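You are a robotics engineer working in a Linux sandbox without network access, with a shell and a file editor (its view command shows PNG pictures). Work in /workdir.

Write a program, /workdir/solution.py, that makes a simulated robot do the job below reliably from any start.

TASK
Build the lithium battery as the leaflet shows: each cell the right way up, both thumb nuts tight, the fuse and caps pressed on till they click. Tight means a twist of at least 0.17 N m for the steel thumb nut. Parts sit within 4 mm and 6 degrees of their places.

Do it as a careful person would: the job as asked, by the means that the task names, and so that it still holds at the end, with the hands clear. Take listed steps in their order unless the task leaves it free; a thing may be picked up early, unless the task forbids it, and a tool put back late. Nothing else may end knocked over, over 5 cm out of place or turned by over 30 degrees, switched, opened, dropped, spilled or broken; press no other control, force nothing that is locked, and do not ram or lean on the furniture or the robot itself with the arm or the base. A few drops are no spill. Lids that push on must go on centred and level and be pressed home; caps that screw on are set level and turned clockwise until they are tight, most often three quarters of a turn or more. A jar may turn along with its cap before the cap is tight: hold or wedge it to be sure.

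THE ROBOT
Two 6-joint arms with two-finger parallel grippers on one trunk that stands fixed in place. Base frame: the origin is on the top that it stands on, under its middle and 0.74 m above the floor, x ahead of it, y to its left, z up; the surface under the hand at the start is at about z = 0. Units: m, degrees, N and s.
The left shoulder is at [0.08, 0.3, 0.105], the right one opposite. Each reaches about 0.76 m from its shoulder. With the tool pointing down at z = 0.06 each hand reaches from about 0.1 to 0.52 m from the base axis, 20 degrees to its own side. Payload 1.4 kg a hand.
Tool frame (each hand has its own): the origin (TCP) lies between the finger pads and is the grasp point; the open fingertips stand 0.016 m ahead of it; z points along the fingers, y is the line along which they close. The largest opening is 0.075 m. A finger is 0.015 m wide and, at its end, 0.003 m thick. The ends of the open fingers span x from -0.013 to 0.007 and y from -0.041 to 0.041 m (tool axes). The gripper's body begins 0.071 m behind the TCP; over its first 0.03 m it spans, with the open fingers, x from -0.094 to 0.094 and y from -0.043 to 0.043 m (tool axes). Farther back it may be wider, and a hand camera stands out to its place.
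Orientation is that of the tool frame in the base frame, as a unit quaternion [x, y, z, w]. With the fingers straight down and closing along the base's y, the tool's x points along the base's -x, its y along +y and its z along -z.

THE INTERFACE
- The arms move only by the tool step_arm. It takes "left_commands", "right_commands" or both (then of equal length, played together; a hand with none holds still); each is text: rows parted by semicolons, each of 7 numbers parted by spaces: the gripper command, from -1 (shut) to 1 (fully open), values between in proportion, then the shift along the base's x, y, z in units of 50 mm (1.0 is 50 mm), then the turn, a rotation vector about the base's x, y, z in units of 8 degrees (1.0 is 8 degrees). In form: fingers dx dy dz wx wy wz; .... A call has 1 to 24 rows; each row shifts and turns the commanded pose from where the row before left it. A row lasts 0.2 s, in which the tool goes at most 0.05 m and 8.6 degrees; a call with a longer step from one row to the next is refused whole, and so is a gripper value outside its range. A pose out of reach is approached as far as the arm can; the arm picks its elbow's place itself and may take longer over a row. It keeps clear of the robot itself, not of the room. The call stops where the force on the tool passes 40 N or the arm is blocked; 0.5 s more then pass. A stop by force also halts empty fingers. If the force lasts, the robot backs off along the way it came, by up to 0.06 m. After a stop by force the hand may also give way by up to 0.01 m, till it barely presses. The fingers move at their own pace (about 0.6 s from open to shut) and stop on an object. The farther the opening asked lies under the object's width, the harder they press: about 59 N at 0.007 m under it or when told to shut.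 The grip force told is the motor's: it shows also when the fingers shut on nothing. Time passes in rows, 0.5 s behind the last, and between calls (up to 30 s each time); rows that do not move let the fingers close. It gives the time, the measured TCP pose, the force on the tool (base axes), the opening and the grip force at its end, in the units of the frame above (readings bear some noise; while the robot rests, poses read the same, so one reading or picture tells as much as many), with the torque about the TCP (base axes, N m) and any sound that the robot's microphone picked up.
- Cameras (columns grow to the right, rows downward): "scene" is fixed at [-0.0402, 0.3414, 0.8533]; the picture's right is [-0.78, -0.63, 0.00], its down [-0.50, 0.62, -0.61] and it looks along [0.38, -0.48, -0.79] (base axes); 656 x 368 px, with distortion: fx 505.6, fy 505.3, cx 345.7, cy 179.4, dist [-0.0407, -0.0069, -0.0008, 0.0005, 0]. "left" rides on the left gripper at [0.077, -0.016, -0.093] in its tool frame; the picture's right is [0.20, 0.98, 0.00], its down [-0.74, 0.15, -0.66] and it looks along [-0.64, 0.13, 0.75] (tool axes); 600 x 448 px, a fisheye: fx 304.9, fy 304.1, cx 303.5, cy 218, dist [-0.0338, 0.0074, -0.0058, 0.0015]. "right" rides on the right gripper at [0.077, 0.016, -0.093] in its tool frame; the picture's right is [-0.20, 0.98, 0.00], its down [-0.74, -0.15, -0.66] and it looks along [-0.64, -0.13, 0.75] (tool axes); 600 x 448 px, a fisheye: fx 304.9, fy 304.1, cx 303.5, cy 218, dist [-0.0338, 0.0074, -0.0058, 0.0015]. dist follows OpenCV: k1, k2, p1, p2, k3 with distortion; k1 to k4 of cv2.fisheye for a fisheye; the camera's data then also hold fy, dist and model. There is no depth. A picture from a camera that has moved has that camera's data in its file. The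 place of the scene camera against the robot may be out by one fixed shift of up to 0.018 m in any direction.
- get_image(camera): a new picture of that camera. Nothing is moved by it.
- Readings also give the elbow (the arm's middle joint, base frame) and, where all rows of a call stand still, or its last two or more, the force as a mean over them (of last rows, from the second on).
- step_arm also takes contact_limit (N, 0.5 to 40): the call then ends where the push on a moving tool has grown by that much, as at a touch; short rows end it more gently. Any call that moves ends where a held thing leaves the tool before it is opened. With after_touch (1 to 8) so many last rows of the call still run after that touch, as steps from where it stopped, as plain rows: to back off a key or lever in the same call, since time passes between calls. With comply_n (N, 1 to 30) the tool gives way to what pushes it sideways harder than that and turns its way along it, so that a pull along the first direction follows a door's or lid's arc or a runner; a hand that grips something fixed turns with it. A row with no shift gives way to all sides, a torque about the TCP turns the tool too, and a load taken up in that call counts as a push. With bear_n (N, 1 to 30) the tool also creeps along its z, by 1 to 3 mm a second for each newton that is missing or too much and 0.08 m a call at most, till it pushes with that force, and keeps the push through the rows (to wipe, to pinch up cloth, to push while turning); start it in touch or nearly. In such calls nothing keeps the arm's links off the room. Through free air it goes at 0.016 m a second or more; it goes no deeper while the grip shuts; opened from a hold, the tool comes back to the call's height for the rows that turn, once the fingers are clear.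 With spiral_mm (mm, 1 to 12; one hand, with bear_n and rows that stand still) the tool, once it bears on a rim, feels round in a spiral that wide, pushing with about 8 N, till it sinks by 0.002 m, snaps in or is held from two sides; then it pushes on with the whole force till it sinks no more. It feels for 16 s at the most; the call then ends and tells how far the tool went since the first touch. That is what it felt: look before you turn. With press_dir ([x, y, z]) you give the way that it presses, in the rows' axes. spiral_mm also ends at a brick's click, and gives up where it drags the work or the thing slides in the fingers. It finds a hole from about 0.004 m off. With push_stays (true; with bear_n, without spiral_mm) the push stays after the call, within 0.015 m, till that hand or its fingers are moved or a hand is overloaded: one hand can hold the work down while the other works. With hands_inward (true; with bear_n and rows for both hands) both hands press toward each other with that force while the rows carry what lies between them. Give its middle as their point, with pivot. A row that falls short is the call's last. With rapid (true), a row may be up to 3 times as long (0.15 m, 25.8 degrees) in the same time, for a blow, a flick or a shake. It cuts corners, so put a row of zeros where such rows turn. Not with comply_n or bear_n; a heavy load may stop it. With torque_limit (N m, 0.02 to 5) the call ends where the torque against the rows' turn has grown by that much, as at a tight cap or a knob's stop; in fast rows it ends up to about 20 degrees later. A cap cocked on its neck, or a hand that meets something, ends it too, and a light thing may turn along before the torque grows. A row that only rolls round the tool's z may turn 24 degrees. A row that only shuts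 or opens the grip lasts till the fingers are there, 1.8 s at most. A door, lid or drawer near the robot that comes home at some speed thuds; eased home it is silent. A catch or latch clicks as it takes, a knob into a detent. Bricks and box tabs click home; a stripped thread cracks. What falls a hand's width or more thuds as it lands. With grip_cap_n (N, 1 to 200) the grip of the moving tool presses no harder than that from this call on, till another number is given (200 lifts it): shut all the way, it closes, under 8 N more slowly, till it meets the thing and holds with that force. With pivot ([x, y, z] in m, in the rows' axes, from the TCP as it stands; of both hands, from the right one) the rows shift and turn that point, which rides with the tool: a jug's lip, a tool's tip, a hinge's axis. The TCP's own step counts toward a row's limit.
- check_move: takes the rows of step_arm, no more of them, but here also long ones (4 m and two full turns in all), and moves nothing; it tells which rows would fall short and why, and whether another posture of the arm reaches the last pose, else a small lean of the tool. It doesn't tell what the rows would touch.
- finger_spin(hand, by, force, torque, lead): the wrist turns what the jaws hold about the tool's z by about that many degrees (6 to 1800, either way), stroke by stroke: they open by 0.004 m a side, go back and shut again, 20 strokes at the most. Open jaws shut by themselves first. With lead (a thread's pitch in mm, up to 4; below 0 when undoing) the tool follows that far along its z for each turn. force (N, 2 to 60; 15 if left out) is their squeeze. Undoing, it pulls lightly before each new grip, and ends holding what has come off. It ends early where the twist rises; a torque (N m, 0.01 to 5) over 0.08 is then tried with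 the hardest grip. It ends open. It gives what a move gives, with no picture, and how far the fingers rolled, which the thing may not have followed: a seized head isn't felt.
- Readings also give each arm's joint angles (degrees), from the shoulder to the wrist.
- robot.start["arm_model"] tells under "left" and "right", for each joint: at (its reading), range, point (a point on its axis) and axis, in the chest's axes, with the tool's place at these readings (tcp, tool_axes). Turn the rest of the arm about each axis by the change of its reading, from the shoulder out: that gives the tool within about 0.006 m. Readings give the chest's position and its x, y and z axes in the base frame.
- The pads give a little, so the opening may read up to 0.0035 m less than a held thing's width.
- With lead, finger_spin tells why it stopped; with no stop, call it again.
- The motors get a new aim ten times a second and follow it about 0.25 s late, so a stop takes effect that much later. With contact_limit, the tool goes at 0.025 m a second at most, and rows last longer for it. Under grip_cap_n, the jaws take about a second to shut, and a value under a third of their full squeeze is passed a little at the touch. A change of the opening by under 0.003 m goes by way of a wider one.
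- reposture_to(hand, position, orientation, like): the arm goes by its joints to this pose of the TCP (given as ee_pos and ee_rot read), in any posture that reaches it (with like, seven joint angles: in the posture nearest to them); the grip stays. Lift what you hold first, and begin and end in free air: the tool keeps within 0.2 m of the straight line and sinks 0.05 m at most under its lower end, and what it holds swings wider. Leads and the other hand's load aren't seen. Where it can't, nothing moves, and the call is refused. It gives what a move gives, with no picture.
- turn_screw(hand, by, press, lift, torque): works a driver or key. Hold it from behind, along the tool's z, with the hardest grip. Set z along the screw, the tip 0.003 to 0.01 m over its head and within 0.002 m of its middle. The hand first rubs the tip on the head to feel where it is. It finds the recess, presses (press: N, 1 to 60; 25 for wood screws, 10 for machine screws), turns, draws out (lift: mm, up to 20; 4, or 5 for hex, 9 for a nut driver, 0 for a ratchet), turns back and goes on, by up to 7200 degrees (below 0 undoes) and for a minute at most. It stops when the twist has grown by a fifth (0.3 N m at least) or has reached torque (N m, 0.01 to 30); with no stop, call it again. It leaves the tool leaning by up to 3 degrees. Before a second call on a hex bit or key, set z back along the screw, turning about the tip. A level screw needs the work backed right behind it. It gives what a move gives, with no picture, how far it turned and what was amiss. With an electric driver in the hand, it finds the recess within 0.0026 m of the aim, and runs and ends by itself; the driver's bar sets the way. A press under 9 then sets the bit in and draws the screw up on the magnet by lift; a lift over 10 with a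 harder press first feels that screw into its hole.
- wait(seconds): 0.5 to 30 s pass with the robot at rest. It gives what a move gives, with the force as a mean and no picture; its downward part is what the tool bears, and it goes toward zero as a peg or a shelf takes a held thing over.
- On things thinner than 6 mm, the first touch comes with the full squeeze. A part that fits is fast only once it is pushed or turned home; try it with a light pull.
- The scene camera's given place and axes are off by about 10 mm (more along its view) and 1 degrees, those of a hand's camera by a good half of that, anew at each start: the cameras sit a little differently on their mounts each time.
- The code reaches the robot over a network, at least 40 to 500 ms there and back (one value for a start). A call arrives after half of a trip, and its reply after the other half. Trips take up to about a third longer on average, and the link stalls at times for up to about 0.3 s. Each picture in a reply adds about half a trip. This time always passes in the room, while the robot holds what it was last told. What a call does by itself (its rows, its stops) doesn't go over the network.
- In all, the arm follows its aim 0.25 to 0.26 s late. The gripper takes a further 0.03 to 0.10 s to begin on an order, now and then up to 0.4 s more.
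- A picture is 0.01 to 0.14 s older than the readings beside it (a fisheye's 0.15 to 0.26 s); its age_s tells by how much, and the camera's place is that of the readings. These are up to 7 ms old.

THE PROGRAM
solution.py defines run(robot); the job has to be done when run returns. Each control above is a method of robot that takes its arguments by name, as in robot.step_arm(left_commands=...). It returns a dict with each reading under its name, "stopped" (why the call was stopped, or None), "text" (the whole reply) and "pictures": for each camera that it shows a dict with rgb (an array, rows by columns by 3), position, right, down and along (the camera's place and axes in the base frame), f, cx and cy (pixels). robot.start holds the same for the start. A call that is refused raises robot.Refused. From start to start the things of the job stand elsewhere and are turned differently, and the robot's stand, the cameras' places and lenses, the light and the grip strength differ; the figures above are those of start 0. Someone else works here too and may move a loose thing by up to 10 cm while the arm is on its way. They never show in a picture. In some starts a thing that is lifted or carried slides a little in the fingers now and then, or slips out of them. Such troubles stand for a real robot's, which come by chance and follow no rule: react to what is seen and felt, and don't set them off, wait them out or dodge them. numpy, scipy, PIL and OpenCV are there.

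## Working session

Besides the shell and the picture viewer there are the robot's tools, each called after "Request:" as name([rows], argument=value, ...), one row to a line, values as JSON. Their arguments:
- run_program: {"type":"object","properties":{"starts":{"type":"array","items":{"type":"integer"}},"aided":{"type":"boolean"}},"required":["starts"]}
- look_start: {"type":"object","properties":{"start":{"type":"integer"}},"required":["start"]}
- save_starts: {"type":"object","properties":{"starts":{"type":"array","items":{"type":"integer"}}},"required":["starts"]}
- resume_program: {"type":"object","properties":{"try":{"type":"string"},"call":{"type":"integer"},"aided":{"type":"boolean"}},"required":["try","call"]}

Start 0 reads:
t: 0.0
left_ee_pos: [0.3959, 0.295, 0.1147]
left_ee_rot: [-0.001, 1.0, -0.005, -0.01]
left_contact_force: [-0.2, -1.5, 0.1]
left_wrist_torque: [0.02, 0.01, -0.01]
left_gripper_width: 0.0753
left_grip_force: 0.0
left_joint angles: [0.5, 25.3, 0.0, 76.1, 79.8, 89.5, 0.6]
left_elbow: [0.1929, 0.2955, 0.3437]
right_ee_pos: [0.3947, -0.2953, 0.1216]
right_ee_rot: [0.001, 1.0, 0.004, -0.02]
right_contact_force: [0.7, 0.7, -0.2]
right_wrist_torque: [0.05, -0.02, -0.01]
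right_gripper_width: 0.0749
right_grip_force: 0.1
right_joint angles: [0.5, 26.2, 0.0, 73.5, 82.6, 89.5, 0.6]
right_elbow: [0.1961, -0.3014, 0.3407]
chest position: [-0.0, -0.0001, 0.1052]
chest axes: [[1.0, 0.0, 0.0], [0.0, 1.0, 0.0], [0.0, 0.0, 1.0]]
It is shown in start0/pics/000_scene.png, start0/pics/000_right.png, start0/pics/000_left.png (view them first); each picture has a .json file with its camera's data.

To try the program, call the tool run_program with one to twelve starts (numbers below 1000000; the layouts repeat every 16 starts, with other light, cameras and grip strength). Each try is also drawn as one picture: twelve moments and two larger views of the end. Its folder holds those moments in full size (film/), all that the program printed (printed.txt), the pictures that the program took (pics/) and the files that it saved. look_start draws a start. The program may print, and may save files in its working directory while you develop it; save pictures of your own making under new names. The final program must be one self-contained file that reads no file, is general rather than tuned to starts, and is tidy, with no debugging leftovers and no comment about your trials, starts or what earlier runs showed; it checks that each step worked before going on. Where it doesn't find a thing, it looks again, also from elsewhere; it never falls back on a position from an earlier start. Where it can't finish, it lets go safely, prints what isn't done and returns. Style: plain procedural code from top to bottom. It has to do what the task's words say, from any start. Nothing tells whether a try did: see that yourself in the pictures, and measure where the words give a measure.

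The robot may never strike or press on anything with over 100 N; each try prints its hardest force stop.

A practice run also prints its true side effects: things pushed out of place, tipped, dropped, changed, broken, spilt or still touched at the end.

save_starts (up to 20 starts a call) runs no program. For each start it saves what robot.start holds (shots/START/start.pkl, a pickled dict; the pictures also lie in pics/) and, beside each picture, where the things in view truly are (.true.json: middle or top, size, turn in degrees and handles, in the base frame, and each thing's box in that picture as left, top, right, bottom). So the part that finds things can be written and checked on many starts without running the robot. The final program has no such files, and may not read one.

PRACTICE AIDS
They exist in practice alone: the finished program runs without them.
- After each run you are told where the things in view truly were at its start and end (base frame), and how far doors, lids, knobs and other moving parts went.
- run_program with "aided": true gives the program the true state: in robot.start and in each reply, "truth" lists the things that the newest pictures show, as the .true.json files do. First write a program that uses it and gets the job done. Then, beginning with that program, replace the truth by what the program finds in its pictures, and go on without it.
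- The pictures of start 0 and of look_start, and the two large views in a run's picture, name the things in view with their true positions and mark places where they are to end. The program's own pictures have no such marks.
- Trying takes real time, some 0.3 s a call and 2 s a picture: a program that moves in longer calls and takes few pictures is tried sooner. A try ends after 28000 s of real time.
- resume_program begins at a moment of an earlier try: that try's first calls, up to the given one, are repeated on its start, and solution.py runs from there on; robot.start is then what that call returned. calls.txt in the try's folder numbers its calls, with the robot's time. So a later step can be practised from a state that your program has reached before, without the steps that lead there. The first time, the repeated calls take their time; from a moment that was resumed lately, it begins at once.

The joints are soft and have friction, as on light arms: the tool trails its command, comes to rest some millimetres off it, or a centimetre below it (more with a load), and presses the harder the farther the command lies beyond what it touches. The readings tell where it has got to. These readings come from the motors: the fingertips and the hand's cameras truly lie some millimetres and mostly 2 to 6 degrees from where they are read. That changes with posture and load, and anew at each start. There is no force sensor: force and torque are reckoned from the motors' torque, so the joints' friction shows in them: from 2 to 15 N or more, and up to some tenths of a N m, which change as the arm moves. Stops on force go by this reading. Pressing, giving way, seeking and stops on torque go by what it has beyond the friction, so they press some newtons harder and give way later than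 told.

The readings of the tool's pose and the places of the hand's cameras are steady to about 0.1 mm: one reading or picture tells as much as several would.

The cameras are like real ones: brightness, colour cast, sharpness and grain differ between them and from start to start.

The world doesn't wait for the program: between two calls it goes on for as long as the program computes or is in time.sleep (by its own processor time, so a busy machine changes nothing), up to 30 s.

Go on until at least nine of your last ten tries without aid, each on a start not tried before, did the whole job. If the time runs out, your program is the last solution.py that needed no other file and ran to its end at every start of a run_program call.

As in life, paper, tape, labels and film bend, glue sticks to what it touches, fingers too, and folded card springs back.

```bash
cd /workdir; ls -laR . | head -50; cat start0/pics/*.json; nproc; free -g; python3 -V; pip list 2>/dev/null
```

```text
.:
total 16
drwxr-xr-x  4 agent agent 4096 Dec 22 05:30 .
drwxr-xr-x 22 root  root  4096 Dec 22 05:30 ..
drwxr-xr-x  2 agent agent 4096 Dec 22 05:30 pics
drwxr-xr-x  3 agent agent 4096 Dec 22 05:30 start0

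./pics:
total 8
drwxr-xr-x 2 agent agent 4096 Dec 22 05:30 .
drwxr-xr-x 4 agent agent 4096 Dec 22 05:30 ..

./start0:
total 12
drwxr-xr-x 3 agent agent 4096 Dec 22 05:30 .
drwxr-xr-x 4 agent agent 4096 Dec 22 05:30 ..
drwxr-xr-x 2 agent agent 4096 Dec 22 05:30 pics

./start0/pics:
total 980
drwxr-xr-x 2 agent agent   4096 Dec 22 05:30 .
drwxr-xr-x 3 agent agent   4096 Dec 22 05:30 ..
-rw-r--r-- 1 agent agent    274 Jan  1  1970 000_left.json
-rw-r--r-- 1 agent agent 336658 Jan  1  1970 000_left.png
-rw-r--r-- 1 agent agent    276 Jan  1  1970 000_right.json
-rw-r--r-- 1 agent agent 322543 Jan  1  1970 000_right.png
-rw-r--r-- 1 agent agent    277 Jan  1  1970 000_scene.json
-rw-r--r-- 1 agent agent 317309 Jan  1  1970 000_scene.png
{"position": [0.3199, 0.279, 0.2098], "right": [-0.2058, 0.9786, -0.0024], "down": [0.7522, 0.1598, 0.6392], "along": [0.6259, 0.1297, -0.769], "f": 304.9, "cx": 303.5, "cy": 218.0, "fy": 304.1, "dist": [-0.0338, 0.0074, -0.0058, 0.0015], "model": "fisheye", "age_s": 0.231}{"position": [0.3212, -0.2799, 0.2182], "right": [0.2046, 0.9788, 0.0024], "down": [0.764, -0.1612, 0.6247], "along": [0.6119, -0.1259, -0.7809], "f": 304.9, "cx": 303.5, "cy": 218.0, "fy": 304.1, "dist": [-0.0338, 0.0074, -0.0058, 0.0015], "model": "fisheye", "age_s": 0.213}{"position": [-0.0402, 0.3414, 0.8533], "right": [-0.78, -0.6258, 0.0], "down": [-0.4957, 0.6178, -0.6104], "along": [0.382, -0.4761, -0.7921], "f": 505.6, "cx": 345.7, "cy": 179.4, "fy": 505.3, "dist": [-0.0407, -0.0069, -0.0008, 0.0005, 0], "model": "radial", "age_s": 0.017}2
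               total        used        free      shared  buff/cache   available
Mem:               3           0           3           0           0           3
Swap:              0           0           0
Python 3.13.15
```

View /workdir/start0/pics/000_scene.png

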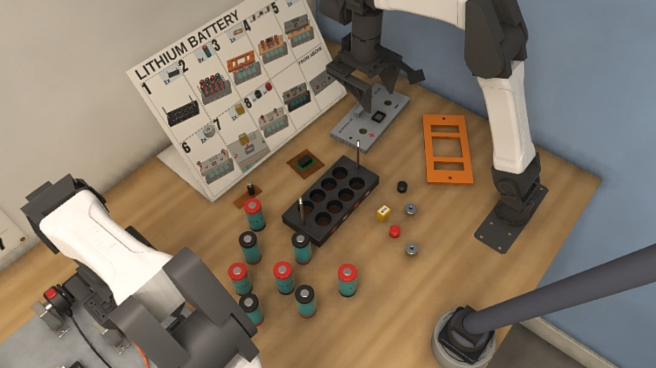

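View /workdir/start0/pics/000_right.png

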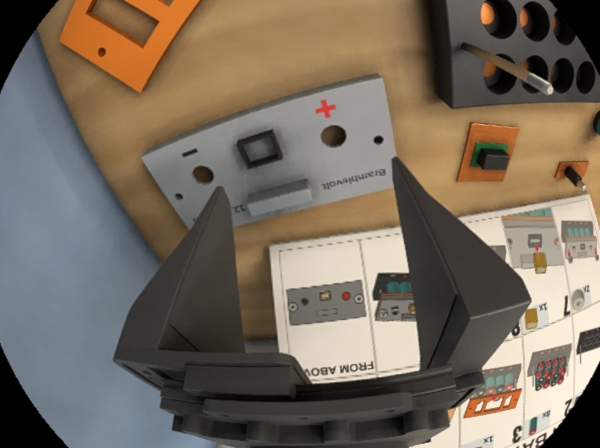

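View /workdir/start0/pics/000_left.png

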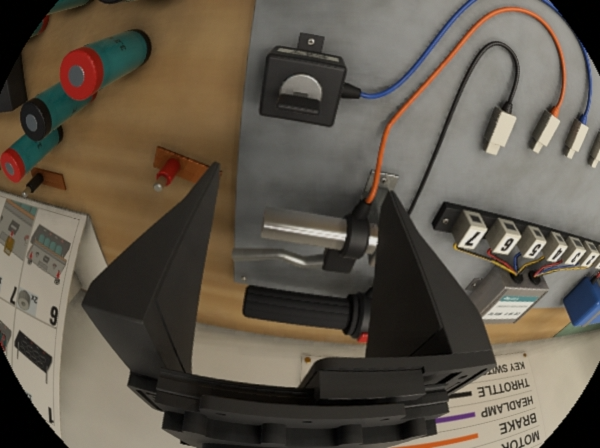

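Request:
save_starts(starts=[0,1,2,3,4,5,6,7,8,9,10,11,12,13,14,15])

```text
shots/0: start.pkl, 
shots/1: start.pkl, 
shots/2: start.pkl, 
shots/3: start.pkl, 
shots/4: start.pkl, pics/000_scene.true.json, pics/000_right.true.json, pics/000_left.true.json
shots/5: start.pkl, pics/000_scene.true.json, pics/000_right.true.json, pics/000_left.true.json
shots/6: start.pkl, 
shots/7: start.pkl, 
shots/8: start.pkl, 
shots/9: start.pkl, 
shots/10: start.pkl, pics/000_scene.true.json, pics/000_right.true.json, pics/000_left.true.json
shots/11: start.pkl, pics/000_scene.true.json, pics/000_right.true.json, pics/000_left.true.json
shots/12: start.pkl, 
shots/13: start.pkl, 
shots/14: start.pkl, 
shots/15: start.pkl, 
```

Request:
look_start(start=0)

```text
t: 0.0
left_ee_pos: [0.3959, 0.295, 0.1147]
left_ee_rot: [-0.001, 1.0, -0.005, -0.01]
left_contact_force: [-0.2, -1.5, 0.1]
left_wrist_torque: [0.02, 0.01, -0.01]
left_gripper_width: 0.0753
left_grip_force: 0.0
left_joint angles: [0.5, 25.3, 0.0, 76.1, 79.8, 89.5, 0.6]
left_elbow: [0.1929, 0.2955, 0.3437]
right_ee_pos: [0.3947, -0.2953, 0.1216]
right_ee_rot: [0.001, 1.0, 0.004, -0.02]
right_contact_force: [0.7, 0.7, -0.2]
right_wrist_torque: [0.05, -0.02, -0.01]
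right_gripper_width: 0.0749
right_grip_force: 0.1
right_joint angles: [0.5, 26.2, 0.0, 73.5, 82.6, 89.5, 0.6]
right_elbow: [0.1961, -0.3014, 0.3407]
chest position: [-0.0, -0.0001, 0.1052]
chest axes: [[1.0, 0.0, 0.0], [0.0, 1.0, 0.0], [0.0, 0.0, 1.0]]
pictures: runs/002_start0/pics/000_scene.png, runs/002_start0/pics/000_right.png, runs/002_start0/pics/000_left.png
```

```bash
cd /workdir; ls -R shots | head -80; ls -R runs; cat shots/4/pics/000_scene.true.json; python3 -c "
import pickle
d=pickle.load(open('shots/4/start.pkl','rb'))
for k,v in d.items():
    if k=='pictures':
        for c,p in v.items(): print(c,{a:(b if a!='rgb' else b.shape) for a,b in p.items()})
    else: print(k,v)
"
```

```text
shots:
0
1
10
11
12
13
14
15
2
3
4
5
6
7
8
9

shots/0:
pics
start.pkl

shots/0/pics:
000_left.json
000_left.png
000_right.json
000_right.png
000_scene.json
000_scene.png

shots/1:
pics
start.pkl

shots/1/pics:
000_left.json
000_left.png
000_right.json
000_right.png
000_scene.json
000_scene.png

shots/10:
pics
start.pkl

shots/10/pics:
000_left.json
000_left.png
000_left.true.json
000_right.json
000_right.png
000_right.true.json
000_scene.json
000_scene.png
000_scene.true.json

shots/11:
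pics
start.pkl

shots/11/pics:
000_left.json
000_left.png
000_left.true.json
000_right.json
000_right.png
000_right.true.json
000_scene.json
000_scene.png
000_scene.true.json

shots/12:
pics
start.pkl

shots/12/pics:
000_left.json
000_left.png
000_right.json
runs:
002_start0

runs/002_start0:
pics

runs/002_start0/pics:
000_left.json
000_left.png
000_right.json
000_right.png
000_scene.json
000_scene.png
{"time_s": 0.0, "things": [{"name": "black cell holder", "centre": [0.36, -0.051, 0.057], "size": [0.196, 0.096, 0.113], "yaw": -103.0, "tilt": 0, "foot_top_z": [0.0, 0.113], "box": [253, 178, 351, 233]}, {"name": "lithium cell", "centre": [0.244, 0.105, 0.035], "size": [0.032, 0.032, 0.07], "yaw": -90.0, "tilt": 0, "foot_top_z": [0.0, 0.07], "box": [216, 255, 244, 288]}, {"name": "lithium cell", "centre": [0.341, 0.147, 0.035], "size": [0.032, 0.032, 0.07], "yaw": -92.0, "tilt": 0, "foot_top_z": [0.0, 0.07], "box": [191, 215, 219, 248]}, {"name": "lithium cell", "centre": [0.224, 0.175, 0.035], "size": [0.032, 0.032, 0.07], "yaw": -92.0, "tilt": 180, "foot_top_z": [0.0, 0.07], "box": [174, 274, 206, 308]}, {"name": "lithium cell", "centre": [0.396, 0.167, 0.035], "size": [0.032, 0.032, 0.07], "yaw": -106.0, "tilt": 180, "foot_top_z": [0.0, 0.07], "box": [182, 196, 209, 222]}, {"name": "lithium cell", "centre": [0.344, 0.237, 0.035], "size": [0.032, 0.032, 0.07], "yaw": -69.0, "tilt": 0, "foot_top_z": [0.0, 0.07], "box": [142, 224, 174, 252]}, {"name": "lithium cell", "centre": [0.408, 0.11, 0.035], "size": [0.032, 0.032, 0.07], "yaw": -93.0, "tilt": 0, "foot_top_z": [0.0, 0.07], "box": [211, 185, 235, 217]}, {"name": "lithium cell", "centre": [0.287, 0.211, 0.035], "size": [0.032, 0.032, 0.07], "yaw": -73.0, "tilt": 180, "foot_top_z": [0.0, 0.07], "box": [154, 248, 187,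 281]}, {"name": "lithium cell", "centre": [0.312, 0.094, 0.035], "size": [0.032, 0.032, 0.07], "yaw": -86.0, "tilt": 180, "foot_top_z": [0.0, 0.07], "box": [221, 222, 246, 254]}, {"name": "orange cell frame", "centre": [0.234, -0.278, 0.005], "size": [0.196, 0.096, 0.009], "yaw": 23.0, "tilt": 0, "foot_top_z": [0.0, 0.009], "box": [376, 194, 469, 288]}, {"name": "wide copper link", "centre": [0.482, 0.141, 0.009], "size": [0.058, 0.062, 0.017], "yaw": -2.0, "tilt": 0, "foot_top_z": [0.0, 0.017], "box": [198, 176, 227, 201]}, {"name": "red terminal link", "centre": [0.521, 0.219, 0.019], "size": [0.022, 0.062, 0.038], "yaw": -121.0, "tilt": 0, "foot_top_z": [0.0, 0.038], "box": [167, 171, 190, 193]}, {"name": "black terminal link", "centre": [0.489, -0.166, 0.019], "size": [0.022, 0.062, 0.038], "yaw": 91.0, "tilt": 0, "foot_top_z": [0.0, 0.038], "box": [334, 145, 349, 170]}, {"name": "grey battery cover", "centre": [0.462, -0.307, 0.016], "size": [0.196, 0.096, 0.031], "yaw": -102.0, "tilt": 0, "foot_top_z": [0.0, 0.031], "box": [358, 138, 444, 174]}, {"name": "steel thumb nut", "centre": [0.19, -0.048, 0.009], "size": [0.023, 0.024, 0.017], "yaw": -63.0, "tilt": 0, "foot_top_z": [0.0, 0.017], "box": [313, 276, 326, 292]}, {"name": "steel thumb nut", "centre": [0.256, 0.045, 0.009], "size": [0.023, 0.024, 0.017], "yaw": -75.0, "tilt": 0, "foot_top_z": [0.0, 0.017], "box": [258, 257, 272, 271]}]}stopped None
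text t: 0.0
left_ee_pos: [0.3971, 0.2957, 0.1125]
left_ee_rot: [-0.002, 1.0, -0.002, -0.007]
left_contact_force: [-0.5, 0.7, 0.9]
left_wrist_torque: [-0.02, 0.02, -0.01]
left_gripper_width: 0.075
left_grip_force: 0.1
left_joint angles: [0.5, 25.2, 0.0, 76.6, 78.9, 89.8, 0.7]
left_elbow: [0.1946, 0.2992, 0.3423]
right_ee_pos: [0.3964, -0.2959, 0.1189]
right_ee_rot: [0.003, 1.0, 0.003, -0.017]
right_contact_force: [-0.8, 0.4, 1.0]
right_wrist_torque: [-0.01, 0.01, 0.0]
right_gripper_width: 0.0749
right_grip_force: 0.0
right_joint angles: [0.4, 26.3, 0.0, 73.9, 81.8, 89.7, 0.8]
right_elbow: [0.1954, -0.299, 0.3402]
chest position: [0.0001, -0.0001, 0.105]
chest axes: [[1.0, 0.0, 0.0], [0.0, 1.0, 0.0], [0.0, 0.0, 1.0]]
head pan, tilt: [-15.2, 49.7]
t 0.0
left_ee_pos [0.3971, 0.2957, 0.1125]
left_ee_rot [-0.002, 1.0, -0.002, -0.007]
left_contact_force [-0.5, 0.7, 0.9]
left_wrist_torque [-0.02, 0.02, -0.01]
left_gripper_width 0.075
left_grip_force 0.1
left_joint angles [0.5, 25.2, 0.0, 76.6, 78.9, 89.8, 0.7]
left_elbow [0.1946, 0.2992, 0.3423]
right_ee_pos [0.3964, -0.2959, 0.1189]
right_ee_rot [0.003, 1.0, 0.003, -0.017]
right_contact_force [-0.8, 0.4, 1.0]
right_wrist_torque [-0.01, 0.01, 0.0]
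right_gripper_width 0.0749
right_grip_force 0.0
right_joint angles [0.4, 26.3, 0.0, 73.9, 81.8, 89.7, 0.8]
right_elbow [0.1954, -0.299, 0.3402]
chest position [0.0001, -0.0001, 0.105]
chest axes [[1.0, 0.0, 0.0], [0.0, 1.0, 0.0], [0.0, 0.0, 1.0]]
head pan, tilt [-15.2, 49.7]
scene {'position': array([-0.0648, -0.0258,  0.6163]), 'right': array([-0.2614, -0.9652,  0.    ]), 'down': array([-0.7364,  0.1995, -0.6464]), 'along': array([ 0.6239, -0.169 , -0.763 ]), 'f': 342.6, 'cx': 345.7, 'cy': 179.4, 'fy': 342.4, 'dist': array([-0.0407, -0.0069, -0.0008,  0.0005,  0.    ]), 'model': 'radial', 'age_s': 0.04, 'rgb': (368, 656, 3)}
right {'position': array([ 0.3228, -0.2799,  0.215 ]), 'right': array([ 0.2096,  0.9778, -0.0026]), 'down': array([ 0.7599, -0.1612,  0.6297]), 'along': array([ 0.6153, -0.134 , -0.7768]), 'f': 304.9, 'cx': 303.5, 'cy': 218.0, 'fy': 304.1, 'dist': array([-0.0338,  0.0074, -0.0058,  0.0015]), 'model': 'fisheye', 'age_s': 0.18, 'rgb': (448, 600, 3)}
left {'position': array([0.3209, 0.279 , 0.2071]), 'right': array([-0.2053,  0.9787, -0.002 ]), 'down': array([0.7473, 0.1581, 0.6454]), 'along': array([ 0.632 ,  0.131 , -0.7639]), 'f': 304.9, 'cx': 303.5, 'cy': 218.0, 'fy': 304.1, 'dist': array([-0.0338,  0.0074, -0.0058,  0.0015]), 'model': 'fisheye', 'age_s': 0.189, 'rgb': (448, 600, 3)}
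arm_model {'left': {'at': [0.53, 25.21, 0.0, 76.65, 78.94, 89.76, 0.72], 'range': [[-148.0, 173.0], [-88.0, 118.0], [0.0, 0.0], [2.0, 175.0], [-88.0, 88.0], [2.0, 178.0], [-118.0, 118.0]], 'point': [[0.06, 0.3, -0.0409], [0.08, 0.2998, 0.0], [0.08, 0.2998, 0.0], [0.1924, 0.2988, 0.2389], [0.4445, 0.2964, 0.2473], [0.483, 0.2961, 0.1727], [0.443, 0.2963, 0.138]], 'axis': [[0.0, 0.0, -1.0], [0.0092, 1.0, 0.0], [0.0, 0.0, 0.0], [0.0092, 1.0, 0.0], [0.0092, 1.0, 0.0], [0.9999, -0.0092, -0.0138], [0.0138, 0.004, 0.9999]], 'slides': [False, False, False, False, False, False, False], 'tcp': [0.3972, 0.2957, 0.0076], 'tool_axes': [[-0.9999, -0.0034, 0.0139], [-0.0035, 1.0, -0.0039], [-0.0138, -0.004, -0.9999]]}, 'right': {'at': [0.42, 26.3, 0.0, 73.87, 81.83, 89.66, 0.76], 'range': [[-148.0, 173.0], [-88.0, 118.0], [0.0, 0.0], [2.0, 175.0], [-88.0, 88.0], [2.0, 178.0], [-118.0, 118.0]], 'point': [[0.06, -0.3, -0.0409], [0.08, -0.2998, 0.0], [0.08, -0.2998, 0.0], [0.197, -0.299, 0.2367], [0.4487, -0.2971, 0.2525], [0.4856, -0.2969, 0.1772], [0.4449, -0.297, 0.1433]], 'axis': [[0.0, 0.0, 1.0], [-0.0073, 1.0, 0.0], [0.0, 0.0, 0.0], [-0.0073, 1.0, 0.0], [-0.0073, 1.0, 0.0], [-0.9994, -0.0073, 0.0348], [-0.0349, 0.0056, -0.9994]], 'slides': [False, False, False, False, False, False, False], 'tcp': [0.3964, -0.296, 0.0139], 'tool_axes': [[-0.9994, 0.0059, 0.0349], [0.0061, 1.0, 0.0054], [-0.0349, 0.0056, -0.9994]]}}
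```

View /workdir/runs/002_start0/pics/000_scene.png

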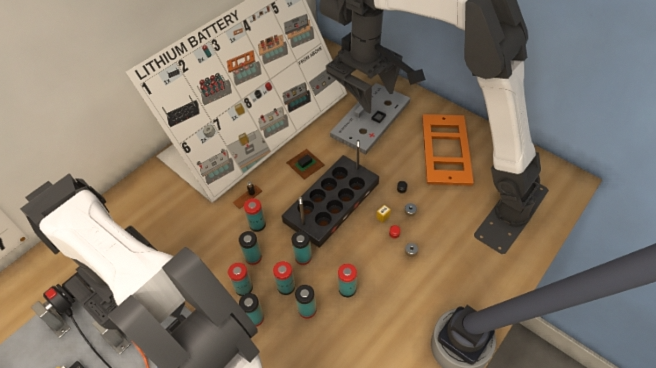

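View /workdir/v/scenes0.png

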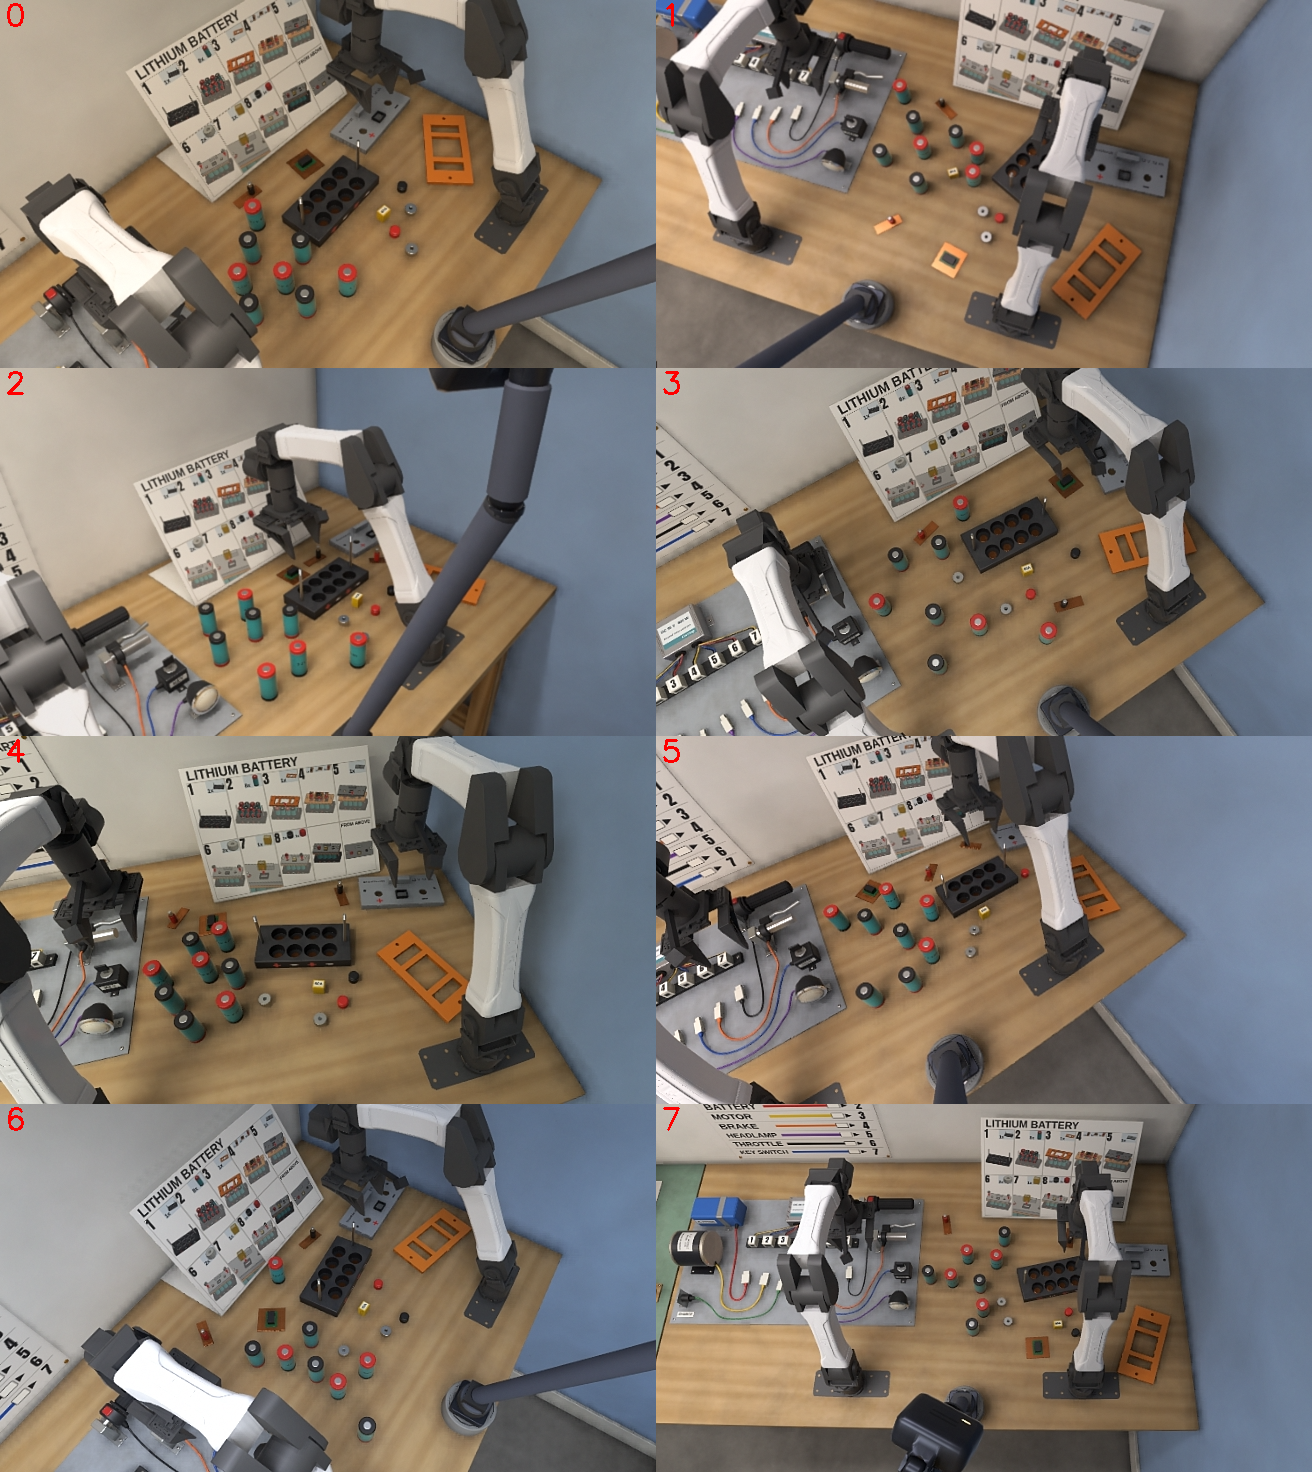

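View /workdir/v/scenes1.png

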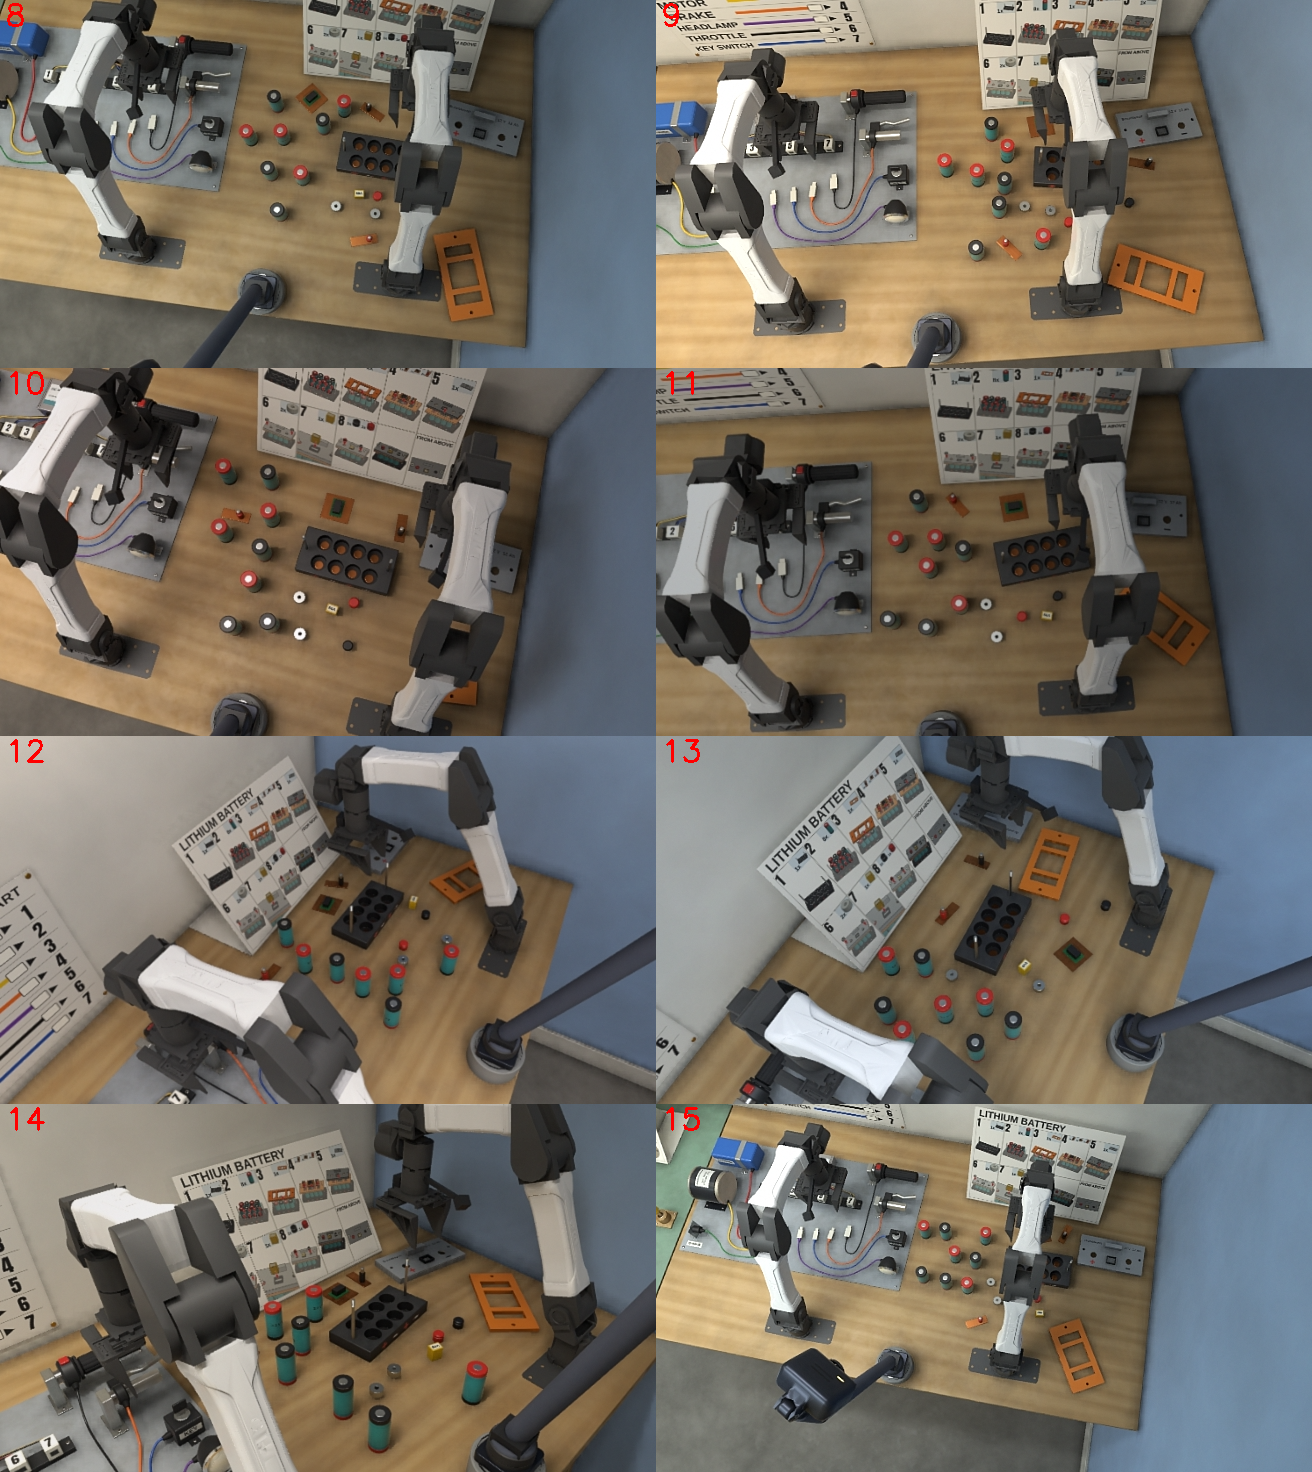

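```bash
cd /workdir; python3 -c "
import json
for s in (4,5,10,11):
  seen=set()
  print('--',s)
  for c in ('scene','right','left'):
    d=json.load(open(f'shots/{s}/pics/000_{c}.true.json'))
    for t in d['things']:
        k=(t['name'],tuple(t['centre']))
        if k in seen: continue
        seen.add(k)
        print(c,{a:b for a,b in t.items() if a!='box'})
" | cut -c1-220 | grep -v "lithium cell"
```

```text
-- 4
scene {'name': 'black cell holder', 'centre': [0.36, -0.051, 0.057], 'size': [0.196, 0.096, 0.113], 'yaw': -103.0, 'tilt': 0, 'foot_top_z': [0.0, 0.113]}
scene {'name': 'orange cell frame', 'centre': [0.234, -0.278, 0.005], 'size': [0.196, 0.096, 0.009], 'yaw': 23.0, 'tilt': 0, 'foot_top_z': [0.0, 0.009]}
scene {'name': 'wide copper link', 'centre': [0.482, 0.141, 0.009], 'size': [0.058, 0.062, 0.017], 'yaw': -2.0, 'tilt': 0, 'foot_top_z': [0.0, 0.017]}
scene {'name': 'red terminal link', 'centre': [0.521, 0.219, 0.019], 'size': [0.022, 0.062, 0.038], 'yaw': -121.0, 'tilt': 0, 'foot_top_z': [0.0, 0.038]}
scene {'name': 'black terminal link', 'centre': [0.489, -0.166, 0.019], 'size': [0.022, 0.062, 0.038], 'yaw': 91.0, 'tilt': 0, 'foot_top_z': [0.0, 0.038]}
scene {'name': 'grey battery cover', 'centre': [0.462, -0.307, 0.016], 'size': [0.196, 0.096, 0.031], 'yaw': -102.0, 'tilt': 0, 'foot_top_z': [0.0, 0.031]}
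scene {'name': 'steel thumb nut', 'centre': [0.19, -0.048, 0.009], 'size': [0.023, 0.024, 0.017], 'yaw': -63.0, 'tilt': 0, 'foot_top_z': [0.0, 0.017]}
scene {'name': 'steel thumb nut', 'centre': [0.256, 0.045, 0.009], 'size': [0.023, 0.024, 0.017], 'yaw': -75.0, 'tilt': 0, 'foot_top_z': [0.0, 0.017]}
-- 5
scene {'name': 'black cell holder', 'centre': [0.343, -0.243, 0.057], 'size': [0.196, 0.096, 0.113], 'yaw': 92.0, 'tilt': 0, 'foot_top_z': [0.0, 0.113]}
scene {'name': 'orange cell frame', 'centre': [0.195, -0.482, 0.005], 'size': [0.196, 0.096, 0.009], 'yaw': -13.0, 'tilt': 0, 'foot_top_z': [0.0, 0.009]}
scene {'name': 'wide copper link', 'centre': [0.487, -0.001, 0.009], 'size': [0.058, 0.062, 0.017], 'yaw': -147.0, 'tilt': 0, 'foot_top_z': [0.0, 0.017]}
scene {'name': 'red terminal link', 'centre': [0.46, -0.163, 0.019], 'size': [0.022, 0.062, 0.038], 'yaw': -129.0, 'tilt': 0, 'foot_top_z': [0.0, 0.038]}
scene {'name': 'black terminal link', 'centre': [0.491, -0.306, 0.019], 'size': [0.022, 0.062, 0.038], 'yaw': 138.0, 'tilt': 0, 'foot_top_z': [0.0, 0.038]}
scene {'name': 'grey battery cover', 'centre': [0.444, -0.472, 0.016], 'size': [0.196, 0.096, 0.031], 'yaw': -101.0, 'tilt': 0, 'foot_top_z': [0.0, 0.031]}
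scene {'name': 'steel thumb nut', 'centre': [0.186, -0.135, 0.009], 'size': [0.023, 0.024, 0.017], 'yaw': -102.0, 'tilt': 0, 'foot_top_z': [0.0, 0.017]}
scene {'name': 'steel thumb nut', 'centre': [0.23, -0.169, 0.009], 'size': [0.023, 0.024, 0.017], 'yaw': -81.0, 'tilt': 0, 'foot_top_z': [0.0, 0.017]}
-- 10
scene {'name': 'black cell holder', 'centre': [0.354, -0.122, 0.057], 'size': [0.196, 0.096, 0.113], 'yaw': -92.0, 'tilt': 0, 'foot_top_z': [0.0, 0.113]}
scene {'name': 'orange cell frame', 'centre': [0.226, -0.375, 0.005], 'size': [0.196, 0.096, 0.009], 'yaw': 7.0, 'tilt': 0, 'foot_top_z': [0.0, 0.009]}
scene {'name': 'wide copper link', 'centre': [0.465, -0.074, 0.009], 'size': [0.058, 0.062, 0.017], 'yaw': -1.0, 'tilt': 0, 'foot_top_z': [0.0, 0.017]}
scene {'name': 'red terminal link', 'centre': [0.396, 0.134, 0.019], 'size': [0.022, 0.062, 0.038], 'yaw': 1.0, 'tilt': 0, 'foot_top_z': [0.0, 0.038]}
scene {'name': 'black terminal link', 'centre': [0.454, -0.216, 0.019], 'size': [0.022, 0.062, 0.038], 'yaw': -86.0, 'tilt': 0, 'foot_top_z': [0.0, 0.038]}
scene {'name': 'grey battery cover', 'centre': [0.422, -0.371, 0.016], 'size': [0.196, 0.096, 0.031], 'yaw': -93.0, 'tilt': 0, 'foot_top_z': [0.0, 0.031]}
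scene {'name': 'steel thumb nut', 'centre': [0.186, -0.068, 0.009], 'size': [0.023, 0.024, 0.017], 'yaw': -71.0, 'tilt': 0, 'foot_top_z': [0.0, 0.017]}
scene {'name': 'steel thumb nut', 'centre': [0.256, -0.047, 0.009], 'size': [0.023, 0.024, 0.017], 'yaw': 10.0, 'tilt': 0, 'foot_top_z': [0.0, 0.017]}
-- 11
scene {'name': 'black cell holder', 'centre': [0.361, -0.229, 0.057], 'size': [0.196, 0.096, 0.113], 'yaw': -82.0, 'tilt': 0, 'foot_top_z': [0.0, 0.113]}
scene {'name': 'orange cell frame', 'centre': [0.209, -0.473, 0.005], 'size': [0.196, 0.096, 0.009], 'yaw': -133.0, 'tilt': 0, 'foot_top_z': [0.0, 0.009]}
scene {'name': 'wide copper link', 'centre': [0.481, -0.177, 0.009], 'size': [0.058, 0.062, 0.017], 'yaw': -83.0, 'tilt': 0, 'foot_top_z': [0.0, 0.017]}
scene {'name': 'red terminal link', 'centre': [0.494, -0.05, 0.019], 'size': [0.022, 0.062, 0.038], 'yaw': 127.0, 'tilt': 0, 'foot_top_z': [0.0, 0.038]}
scene {'name': 'black terminal link', 'centre': [0.489, -0.312, 0.019], 'size': [0.022, 0.062, 0.038], 'yaw': -80.0, 'tilt': 0, 'foot_top_z': [0.0, 0.038]}
scene {'name': 'grey battery cover', 'centre': [0.446, -0.465, 0.016], 'size': [0.196, 0.096, 0.031], 'yaw': -98.0, 'tilt': 0, 'foot_top_z': [0.0, 0.031]}
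scene {'name': 'steel thumb nut', 'centre': [0.192, -0.122, 0.009], 'size': [0.023, 0.024, 0.017], 'yaw': -111.0, 'tilt': 0, 'foot_top_z': [0.0, 0.017]}
scene {'name': 'steel thumb nut', 'centre': [0.262, -0.103, 0.009], 'size': [0.023, 0.024, 0.017], 'yaw': -86.0, 'tilt': 0, 'foot_top_z': [0.0, 0.017]}
```

Request:
look_start(start=4)

```text
t: 0.0
left_ee_pos: [0.3971, 0.2957, 0.1125]
left_ee_rot: [-0.002, 1.0, -0.002, -0.007]
left_contact_force: [-0.5, 0.7, 0.9]
left_wrist_torque: [-0.02, 0.02, -0.01]
left_gripper_width: 0.075
left_grip_force: 0.1
left_joint angles: [0.5, 25.2, 0.0, 76.6, 78.9, 89.8, 0.7]
left_elbow: [0.1946, 0.2992, 0.3423]
right_ee_pos: [0.3964, -0.2959, 0.1189]
right_ee_rot: [0.003, 1.0, 0.003, -0.017]
right_contact_force: [-0.8, 0.4, 1.0]
right_wrist_torque: [-0.01, 0.01, 0.0]
right_gripper_width: 0.0749
right_grip_force: 0.0
right_joint angles: [0.4, 26.3, 0.0, 73.9, 81.8, 89.7, 0.8]
right_elbow: [0.1954, -0.299, 0.3402]
chest position: [0.0001, -0.0001, 0.105]
chest axes: [[1.0, 0.0, 0.0], [0.0, 1.0, 0.0], [0.0, 0.0, 1.0]]
head pan, tilt: [-15.2, 49.7]
pictures: runs/003_start4/pics/000_scene.png, runs/003_start4/pics/000_right.png, runs/003_start4/pics/000_left.png
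```

```bash
cd /workdir; python3 -c "
import cv2,numpy as np
im=cv2.imread('runs/003_start4/pics/000_scene.png'); print(im.shape)
cv2.imwrite('v/a.png',cv2.resize(im,None,fx=2,fy=2,interpolation=cv2.INTER_CUBIC))
"
```

```text
(368, 656, 3)
```

View /workdir/v/a.png

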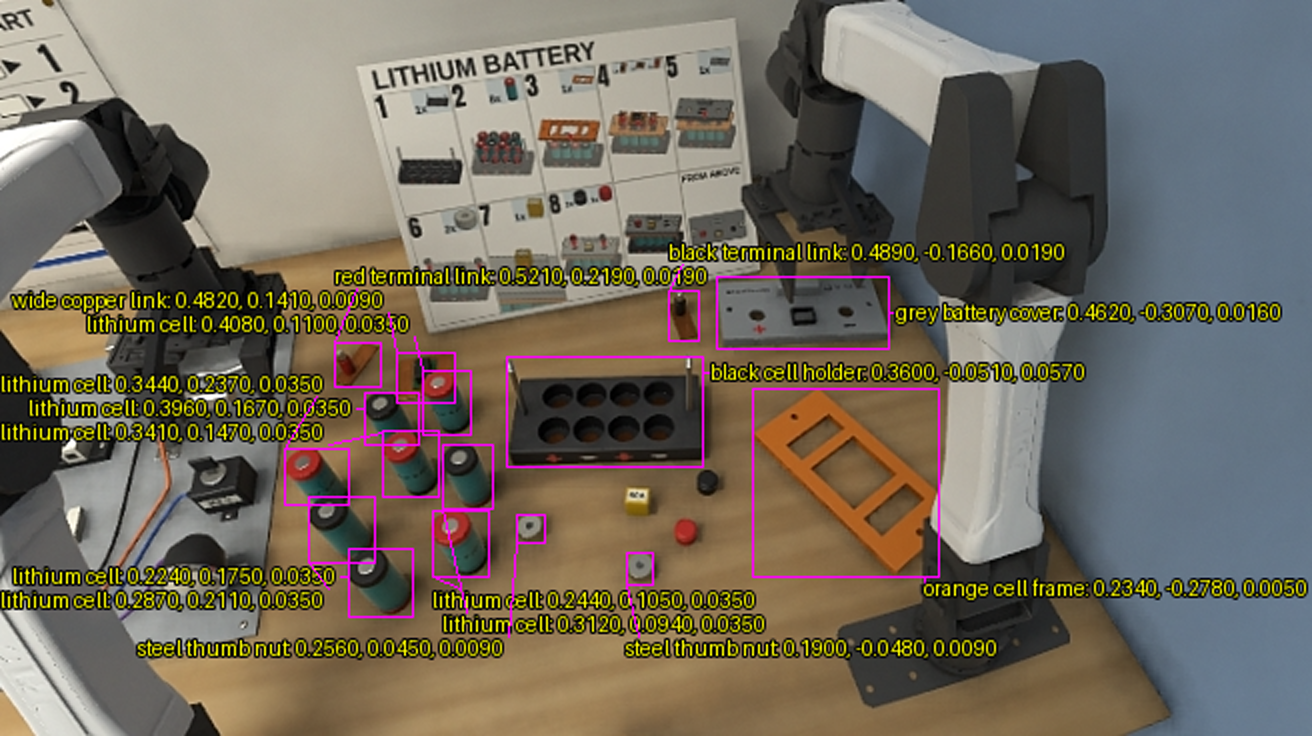

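```bash
cd /workdir; mkdir -p dev; cat > dev/kin.py <<'EOF'
import numpy as np, pickle
from scipy.spatial.transform import Rotation as Rot
from scipy.optimize import least_squares
d=pickle.load(open('/workdir/shots/4/start.pkl','rb'))
AM=d['arm_model']
def fk(hand,q,am=None,joints=False):
    m=(am or AM)[hand]
    R=np.eye(3);p=np.zeros(3);pts=[]
    for i in range(7):
        if i==2: continue
        a=np.array(m['axis'][i]);a=a/np.linalg.norm(a);o=np.array(m['point'][i])
        pts.append((R@o+p+[0,0,0.105],R@a))
        Ri=Rot.from_rotvec(a*np.radians(q[i]-m['at'][i])).as_matrix()
        p=p+R@(o-Ri@o);R=R@Ri
    T=R@np.array(m['tcp'])+p+[0,0,0.105]
    A=R@np.array(m['tool_axes']).T
    return (T,A,pts) if joints else (T,A)
def ik(hand,p,R,q0=None):
    m=AM[hand];idx=[0,1,3,4,5,6]
    lo=np.array([m['range'][i][0] for i in idx]);hi=np.array([m['range'][i][1] for i in idx])
    q0=np.array(m['at'] if q0 is None else q0)[idx]
    def f(x):
        q=np.zeros(7);q[idx]=x
        T,A=fk(hand,q)
        return np.r_[(T-p)*1000,Rot.from_matrix(A@R.T).as_rotvec()*200]
    r=least_squares(f,np.clip(q0,lo+.1,hi-.1),bounds=(lo,hi))
    q=np.zeros(7);q[idx]=r.x
    return q,np.linalg.norm(r.fun)
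DOWN=np.diag([-1.,1,-1])
if __name__=='__main__':
    for z in (0.0,0.05,0.1,0.13,0.16,0.2,0.25):
        s=f'z={z}: '
        for r in (0.1,0.15,0.2,0.25,0.3,0.35,0.4,0.45,0.5,0.55,0.6):
            q,e=ik('right',np.array([0.06+r,-0.3,z]),DOWN)
            s+=f' {r}:{"ok" if e<0.5 else "--"}({q[1]:.0f},{q[3]:.0f},{q[4]:.0f})'
        print(s)
    print(AM['right'])
EOF
python3 dev/kin.py
for s in 0 1 5 7; do python3 -c "
import pickle
d=pickle.load(open('shots/$s/start.pkl','rb'));print(d.keys());print(d['arm_model']['right']['point'], d['right_ee_pos'], d['left_ee_pos'], d['right']['f'], d['right']['dist'], d['right']['position'])"; done
```

```text
z=0.0:  0.1:ok(-23,152,51) 0.15:ok(-10,143,47) 0.2:ok(2,133,46) 0.25:ok(12,121,47) 0.3:ok(22,108,50) 0.35:ok(32,93,55) 0.4:ok(43,75,63) 0.45:ok(57,48,74) 0.5:--(75,14,88) 0.55:--(75,14,80) 0.6:--(76,14,73)
z=0.05:  0.1:ok(-28,143,65) 0.15:ok(-15,135,60) 0.2:ok(-3,125,58) 0.25:ok(7,114,59) 0.3:ok(18,101,61) 0.35:ok(29,86,66) 0.4:ok(41,66,73) 0.45:ok(59,33,88) 0.5:--(67,19,88) 0.55:--(70,14,84) 0.6:--(71,14,76)
z=0.1:  0.1:ok(-29,132,77) 0.15:ok(-17,125,72) 0.2:ok(-6,116,70) 0.25:ok(5,105,70) 0.3:ok(16,92,72) 0.35:ok(27,76,76) 0.4:ok(41,54,85) 0.45:--(52,37,88) 0.5:--(59,23,88) 0.55:--(65,14,86) 0.6:--(66,14,78)
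z=0.13:  0.1:ok(-29,125,84) 0.15:ok(-17,118,79) 0.2:ok(-6,109,77) 0.25:ok(5,99,77) 0.3:ok(16,85,79) 0.35:ok(28,69,84) 0.4:--(40,51,88) 0.45:--(47,38,88) 0.5:--(55,25,88) 0.55:--(62,14,87) 0.6:--(63,14,79)
z=0.16:  0.1:--(-28,119,88) 0.15:ok(-16,111,86) 0.2:ok(-6,102,84) 0.25:ok(5,91,84) 0.3:ok(17,78,86) 0.35:--(27,63,88) 0.4:--(36,51,88) 0.45:--(44,39,88) 0.5:--(52,26,88) 0.55:--(59,14,88) 0.6:--(61,14,80)
z=0.2:  0.1:--(-28,114,88) 0.15:--(-18,106,88) 0.2:--(-7,96,88) 0.25:--(4,85,88) 0.3:--(13,74,88) 0.35:--(22,63,88) 0.4:--(31,51,88) 0.45:--(39,39,88) 0.5:--(47,27,88) 0.55:--(55,15,88) 0.6:--(57,14,81)
z=0.25:  0.1:--(-29,109,88) 0.15:--(-20,101,88) 0.2:--(-10,92,88) 0.25:--(-1,82,88) 0.3:--(9,72,88) 0.35:--(18,61,88) 0.4:--(26,50,88) 0.45:--(34,39,88) 0.5:--(42,27,88) 0.55:--(50,15,88) 0.6:--(53,14,81)
{'at': [0.42, 26.3, 0.0, 73.87, 81.83, 89.66, 0.76], 'range': [[-148.0, 173.0], [-88.0, 118.0], [0.0, 0.0], [2.0, 175.0], [-88.0, 88.0], [2.0, 178.0], [-118.0, 118.0]], 'point': [[0.06, -0.3, -0.0409], [0.08, -0.2998, 0.0], [0.08, -0.2998, 0.0], [0.197, -0.299, 0.2367], [0.4487, -0.2971, 0.2525], [0.4856, -0.2969, 0.1772], [0.4449, -0.297, 0.1433]], 'axis': [[0.0, 0.0, 1.0], [-0.0073, 1.0, 0.0], [0.0, 0.0, 0.0], [-0.0073, 1.0, 0.0], [-0.0073, 1.0, 0.0], [-0.9994, -0.0073, 0.0348], [-0.0349, 0.0056, -0.9994]], 'slides': [False, False, False, False, False, False, False], 'tcp': [0.3964, -0.296, 0.0139], 'tool_axes': [[-0.9994, 0.0059, 0.0349], [0.0061, 1.0, 0.0054], [-0.0349, 0.0056, -0.9994]]}
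dict_keys(['stopped', 'text', 't', 'left_ee_pos', 'left_ee_rot', 'left_contact_force', 'left_wrist_torque', 'left_gripper_width', 'left_grip_force', 'left_joint angles', 'left_elbow', 'right_ee_pos', 'right_ee_rot', 'right_contact_force', 'right_wrist_torque', 'right_gripper_width', 'right_grip_force', 'right_joint angles', 'right_elbow', 'chest position', 'chest axes', 'pictures', 'arm_model'])
dict_keys(['stopped', 'text', 't', 'left_ee_pos', 'left_ee_rot', 'left_contact_force', 'left_wrist_torque', 'left_gripper_width', 'left_grip_force', 'left_joint angles', 'left_elbow', 'right_ee_pos', 'right_ee_rot', 'right_contact_force', 'right_wrist_torque', 'right_gripper_width', 'right_grip_force', 'right_joint angles', 'right_elbow', 'chest position', 'chest axes', 'pictures', 'arm_model'])
dict_keys(['stopped', 'text', 't', 'left_ee_pos', 'left_ee_rot', 'left_contact_force', 'left_wrist_torque', 'left_gripper_width', 'left_grip_force', 'left_joint angles', 'left_elbow', 'right_ee_pos', 'right_ee_rot', 'right_contact_force', 'right_wrist_torque', 'right_gripper_width', 'right_grip_force', 'right_joint angles', 'right_elbow', 'chest position', 'chest axes', 'head pan, tilt', 'pictures', 'arm_model'])
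dict_keys(['stopped', 'text', 't', 'left_ee_pos', 'left_ee_rot', 'left_contact_force', 'left_wrist_torque', 'left_gripper_width', 'left_grip_force', 'left_joint angles', 'left_elbow', 'right_ee_pos', 'right_ee_rot', 'right_contact_force', 'right_wrist_torque', 'right_gripper_width', 'right_grip_force', 'right_joint angles', 'right_elbow', 'chest position', 'chest axes', 'pictures', 'arm_model'])Traceback (most recent call last):
  File "<string>", line 3, in <module>
    d=pickle.load(open('shots/0/start.pkl','rb'));print(d.keys());print(d['arm_model']['right']['point'], d['right_ee_pos'], d['left_ee_pos'], d['right']['f'], d['right']['dist'], d['right']['position'])
                                                                                                                                               ~^^^^^^^^^
KeyError: 'right'
Traceback (most recent call last):
  File "<string>", line 3, in <module>
    d=pickle.load(open('shots/1/start.pkl','rb'));print(d.keys());print(d['arm_model']['right']['point'], d['right_ee_pos'], d['left_ee_pos'], d['right']['f'], d['right']['dist'], d['right']['position'])
                                                                                                                                               ~^^^^^^^^^
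KeyError: 'right'
Traceback (most recent call last):
  File "<string>", line 3, in <module>
    d=pickle.load(open('shots/5/start.pkl','rb'));print(d.keys());print(d['arm_model']['right']['point'], d['right_ee_pos'], d['left_ee_pos'], d['right']['f'], d['right']['dist'], d['right']['position'])
                                                                                                                                               ~^^^^^^^^^
KeyError: 'right'
Traceback (most recent call last):
  File "<string>", line 3, in <module>
    d=pickle.load(open('shots/7/start.pkl','rb'));print(d.keys());print(d['arm_model']['right']['point'], d['right_ee_pos'], d['left_ee_pos'], d['right']['f'], d['right']['dist'], d['right']['position'])
                                                                                                                                               ~^^^^^^^^^
KeyError: 'right'
```

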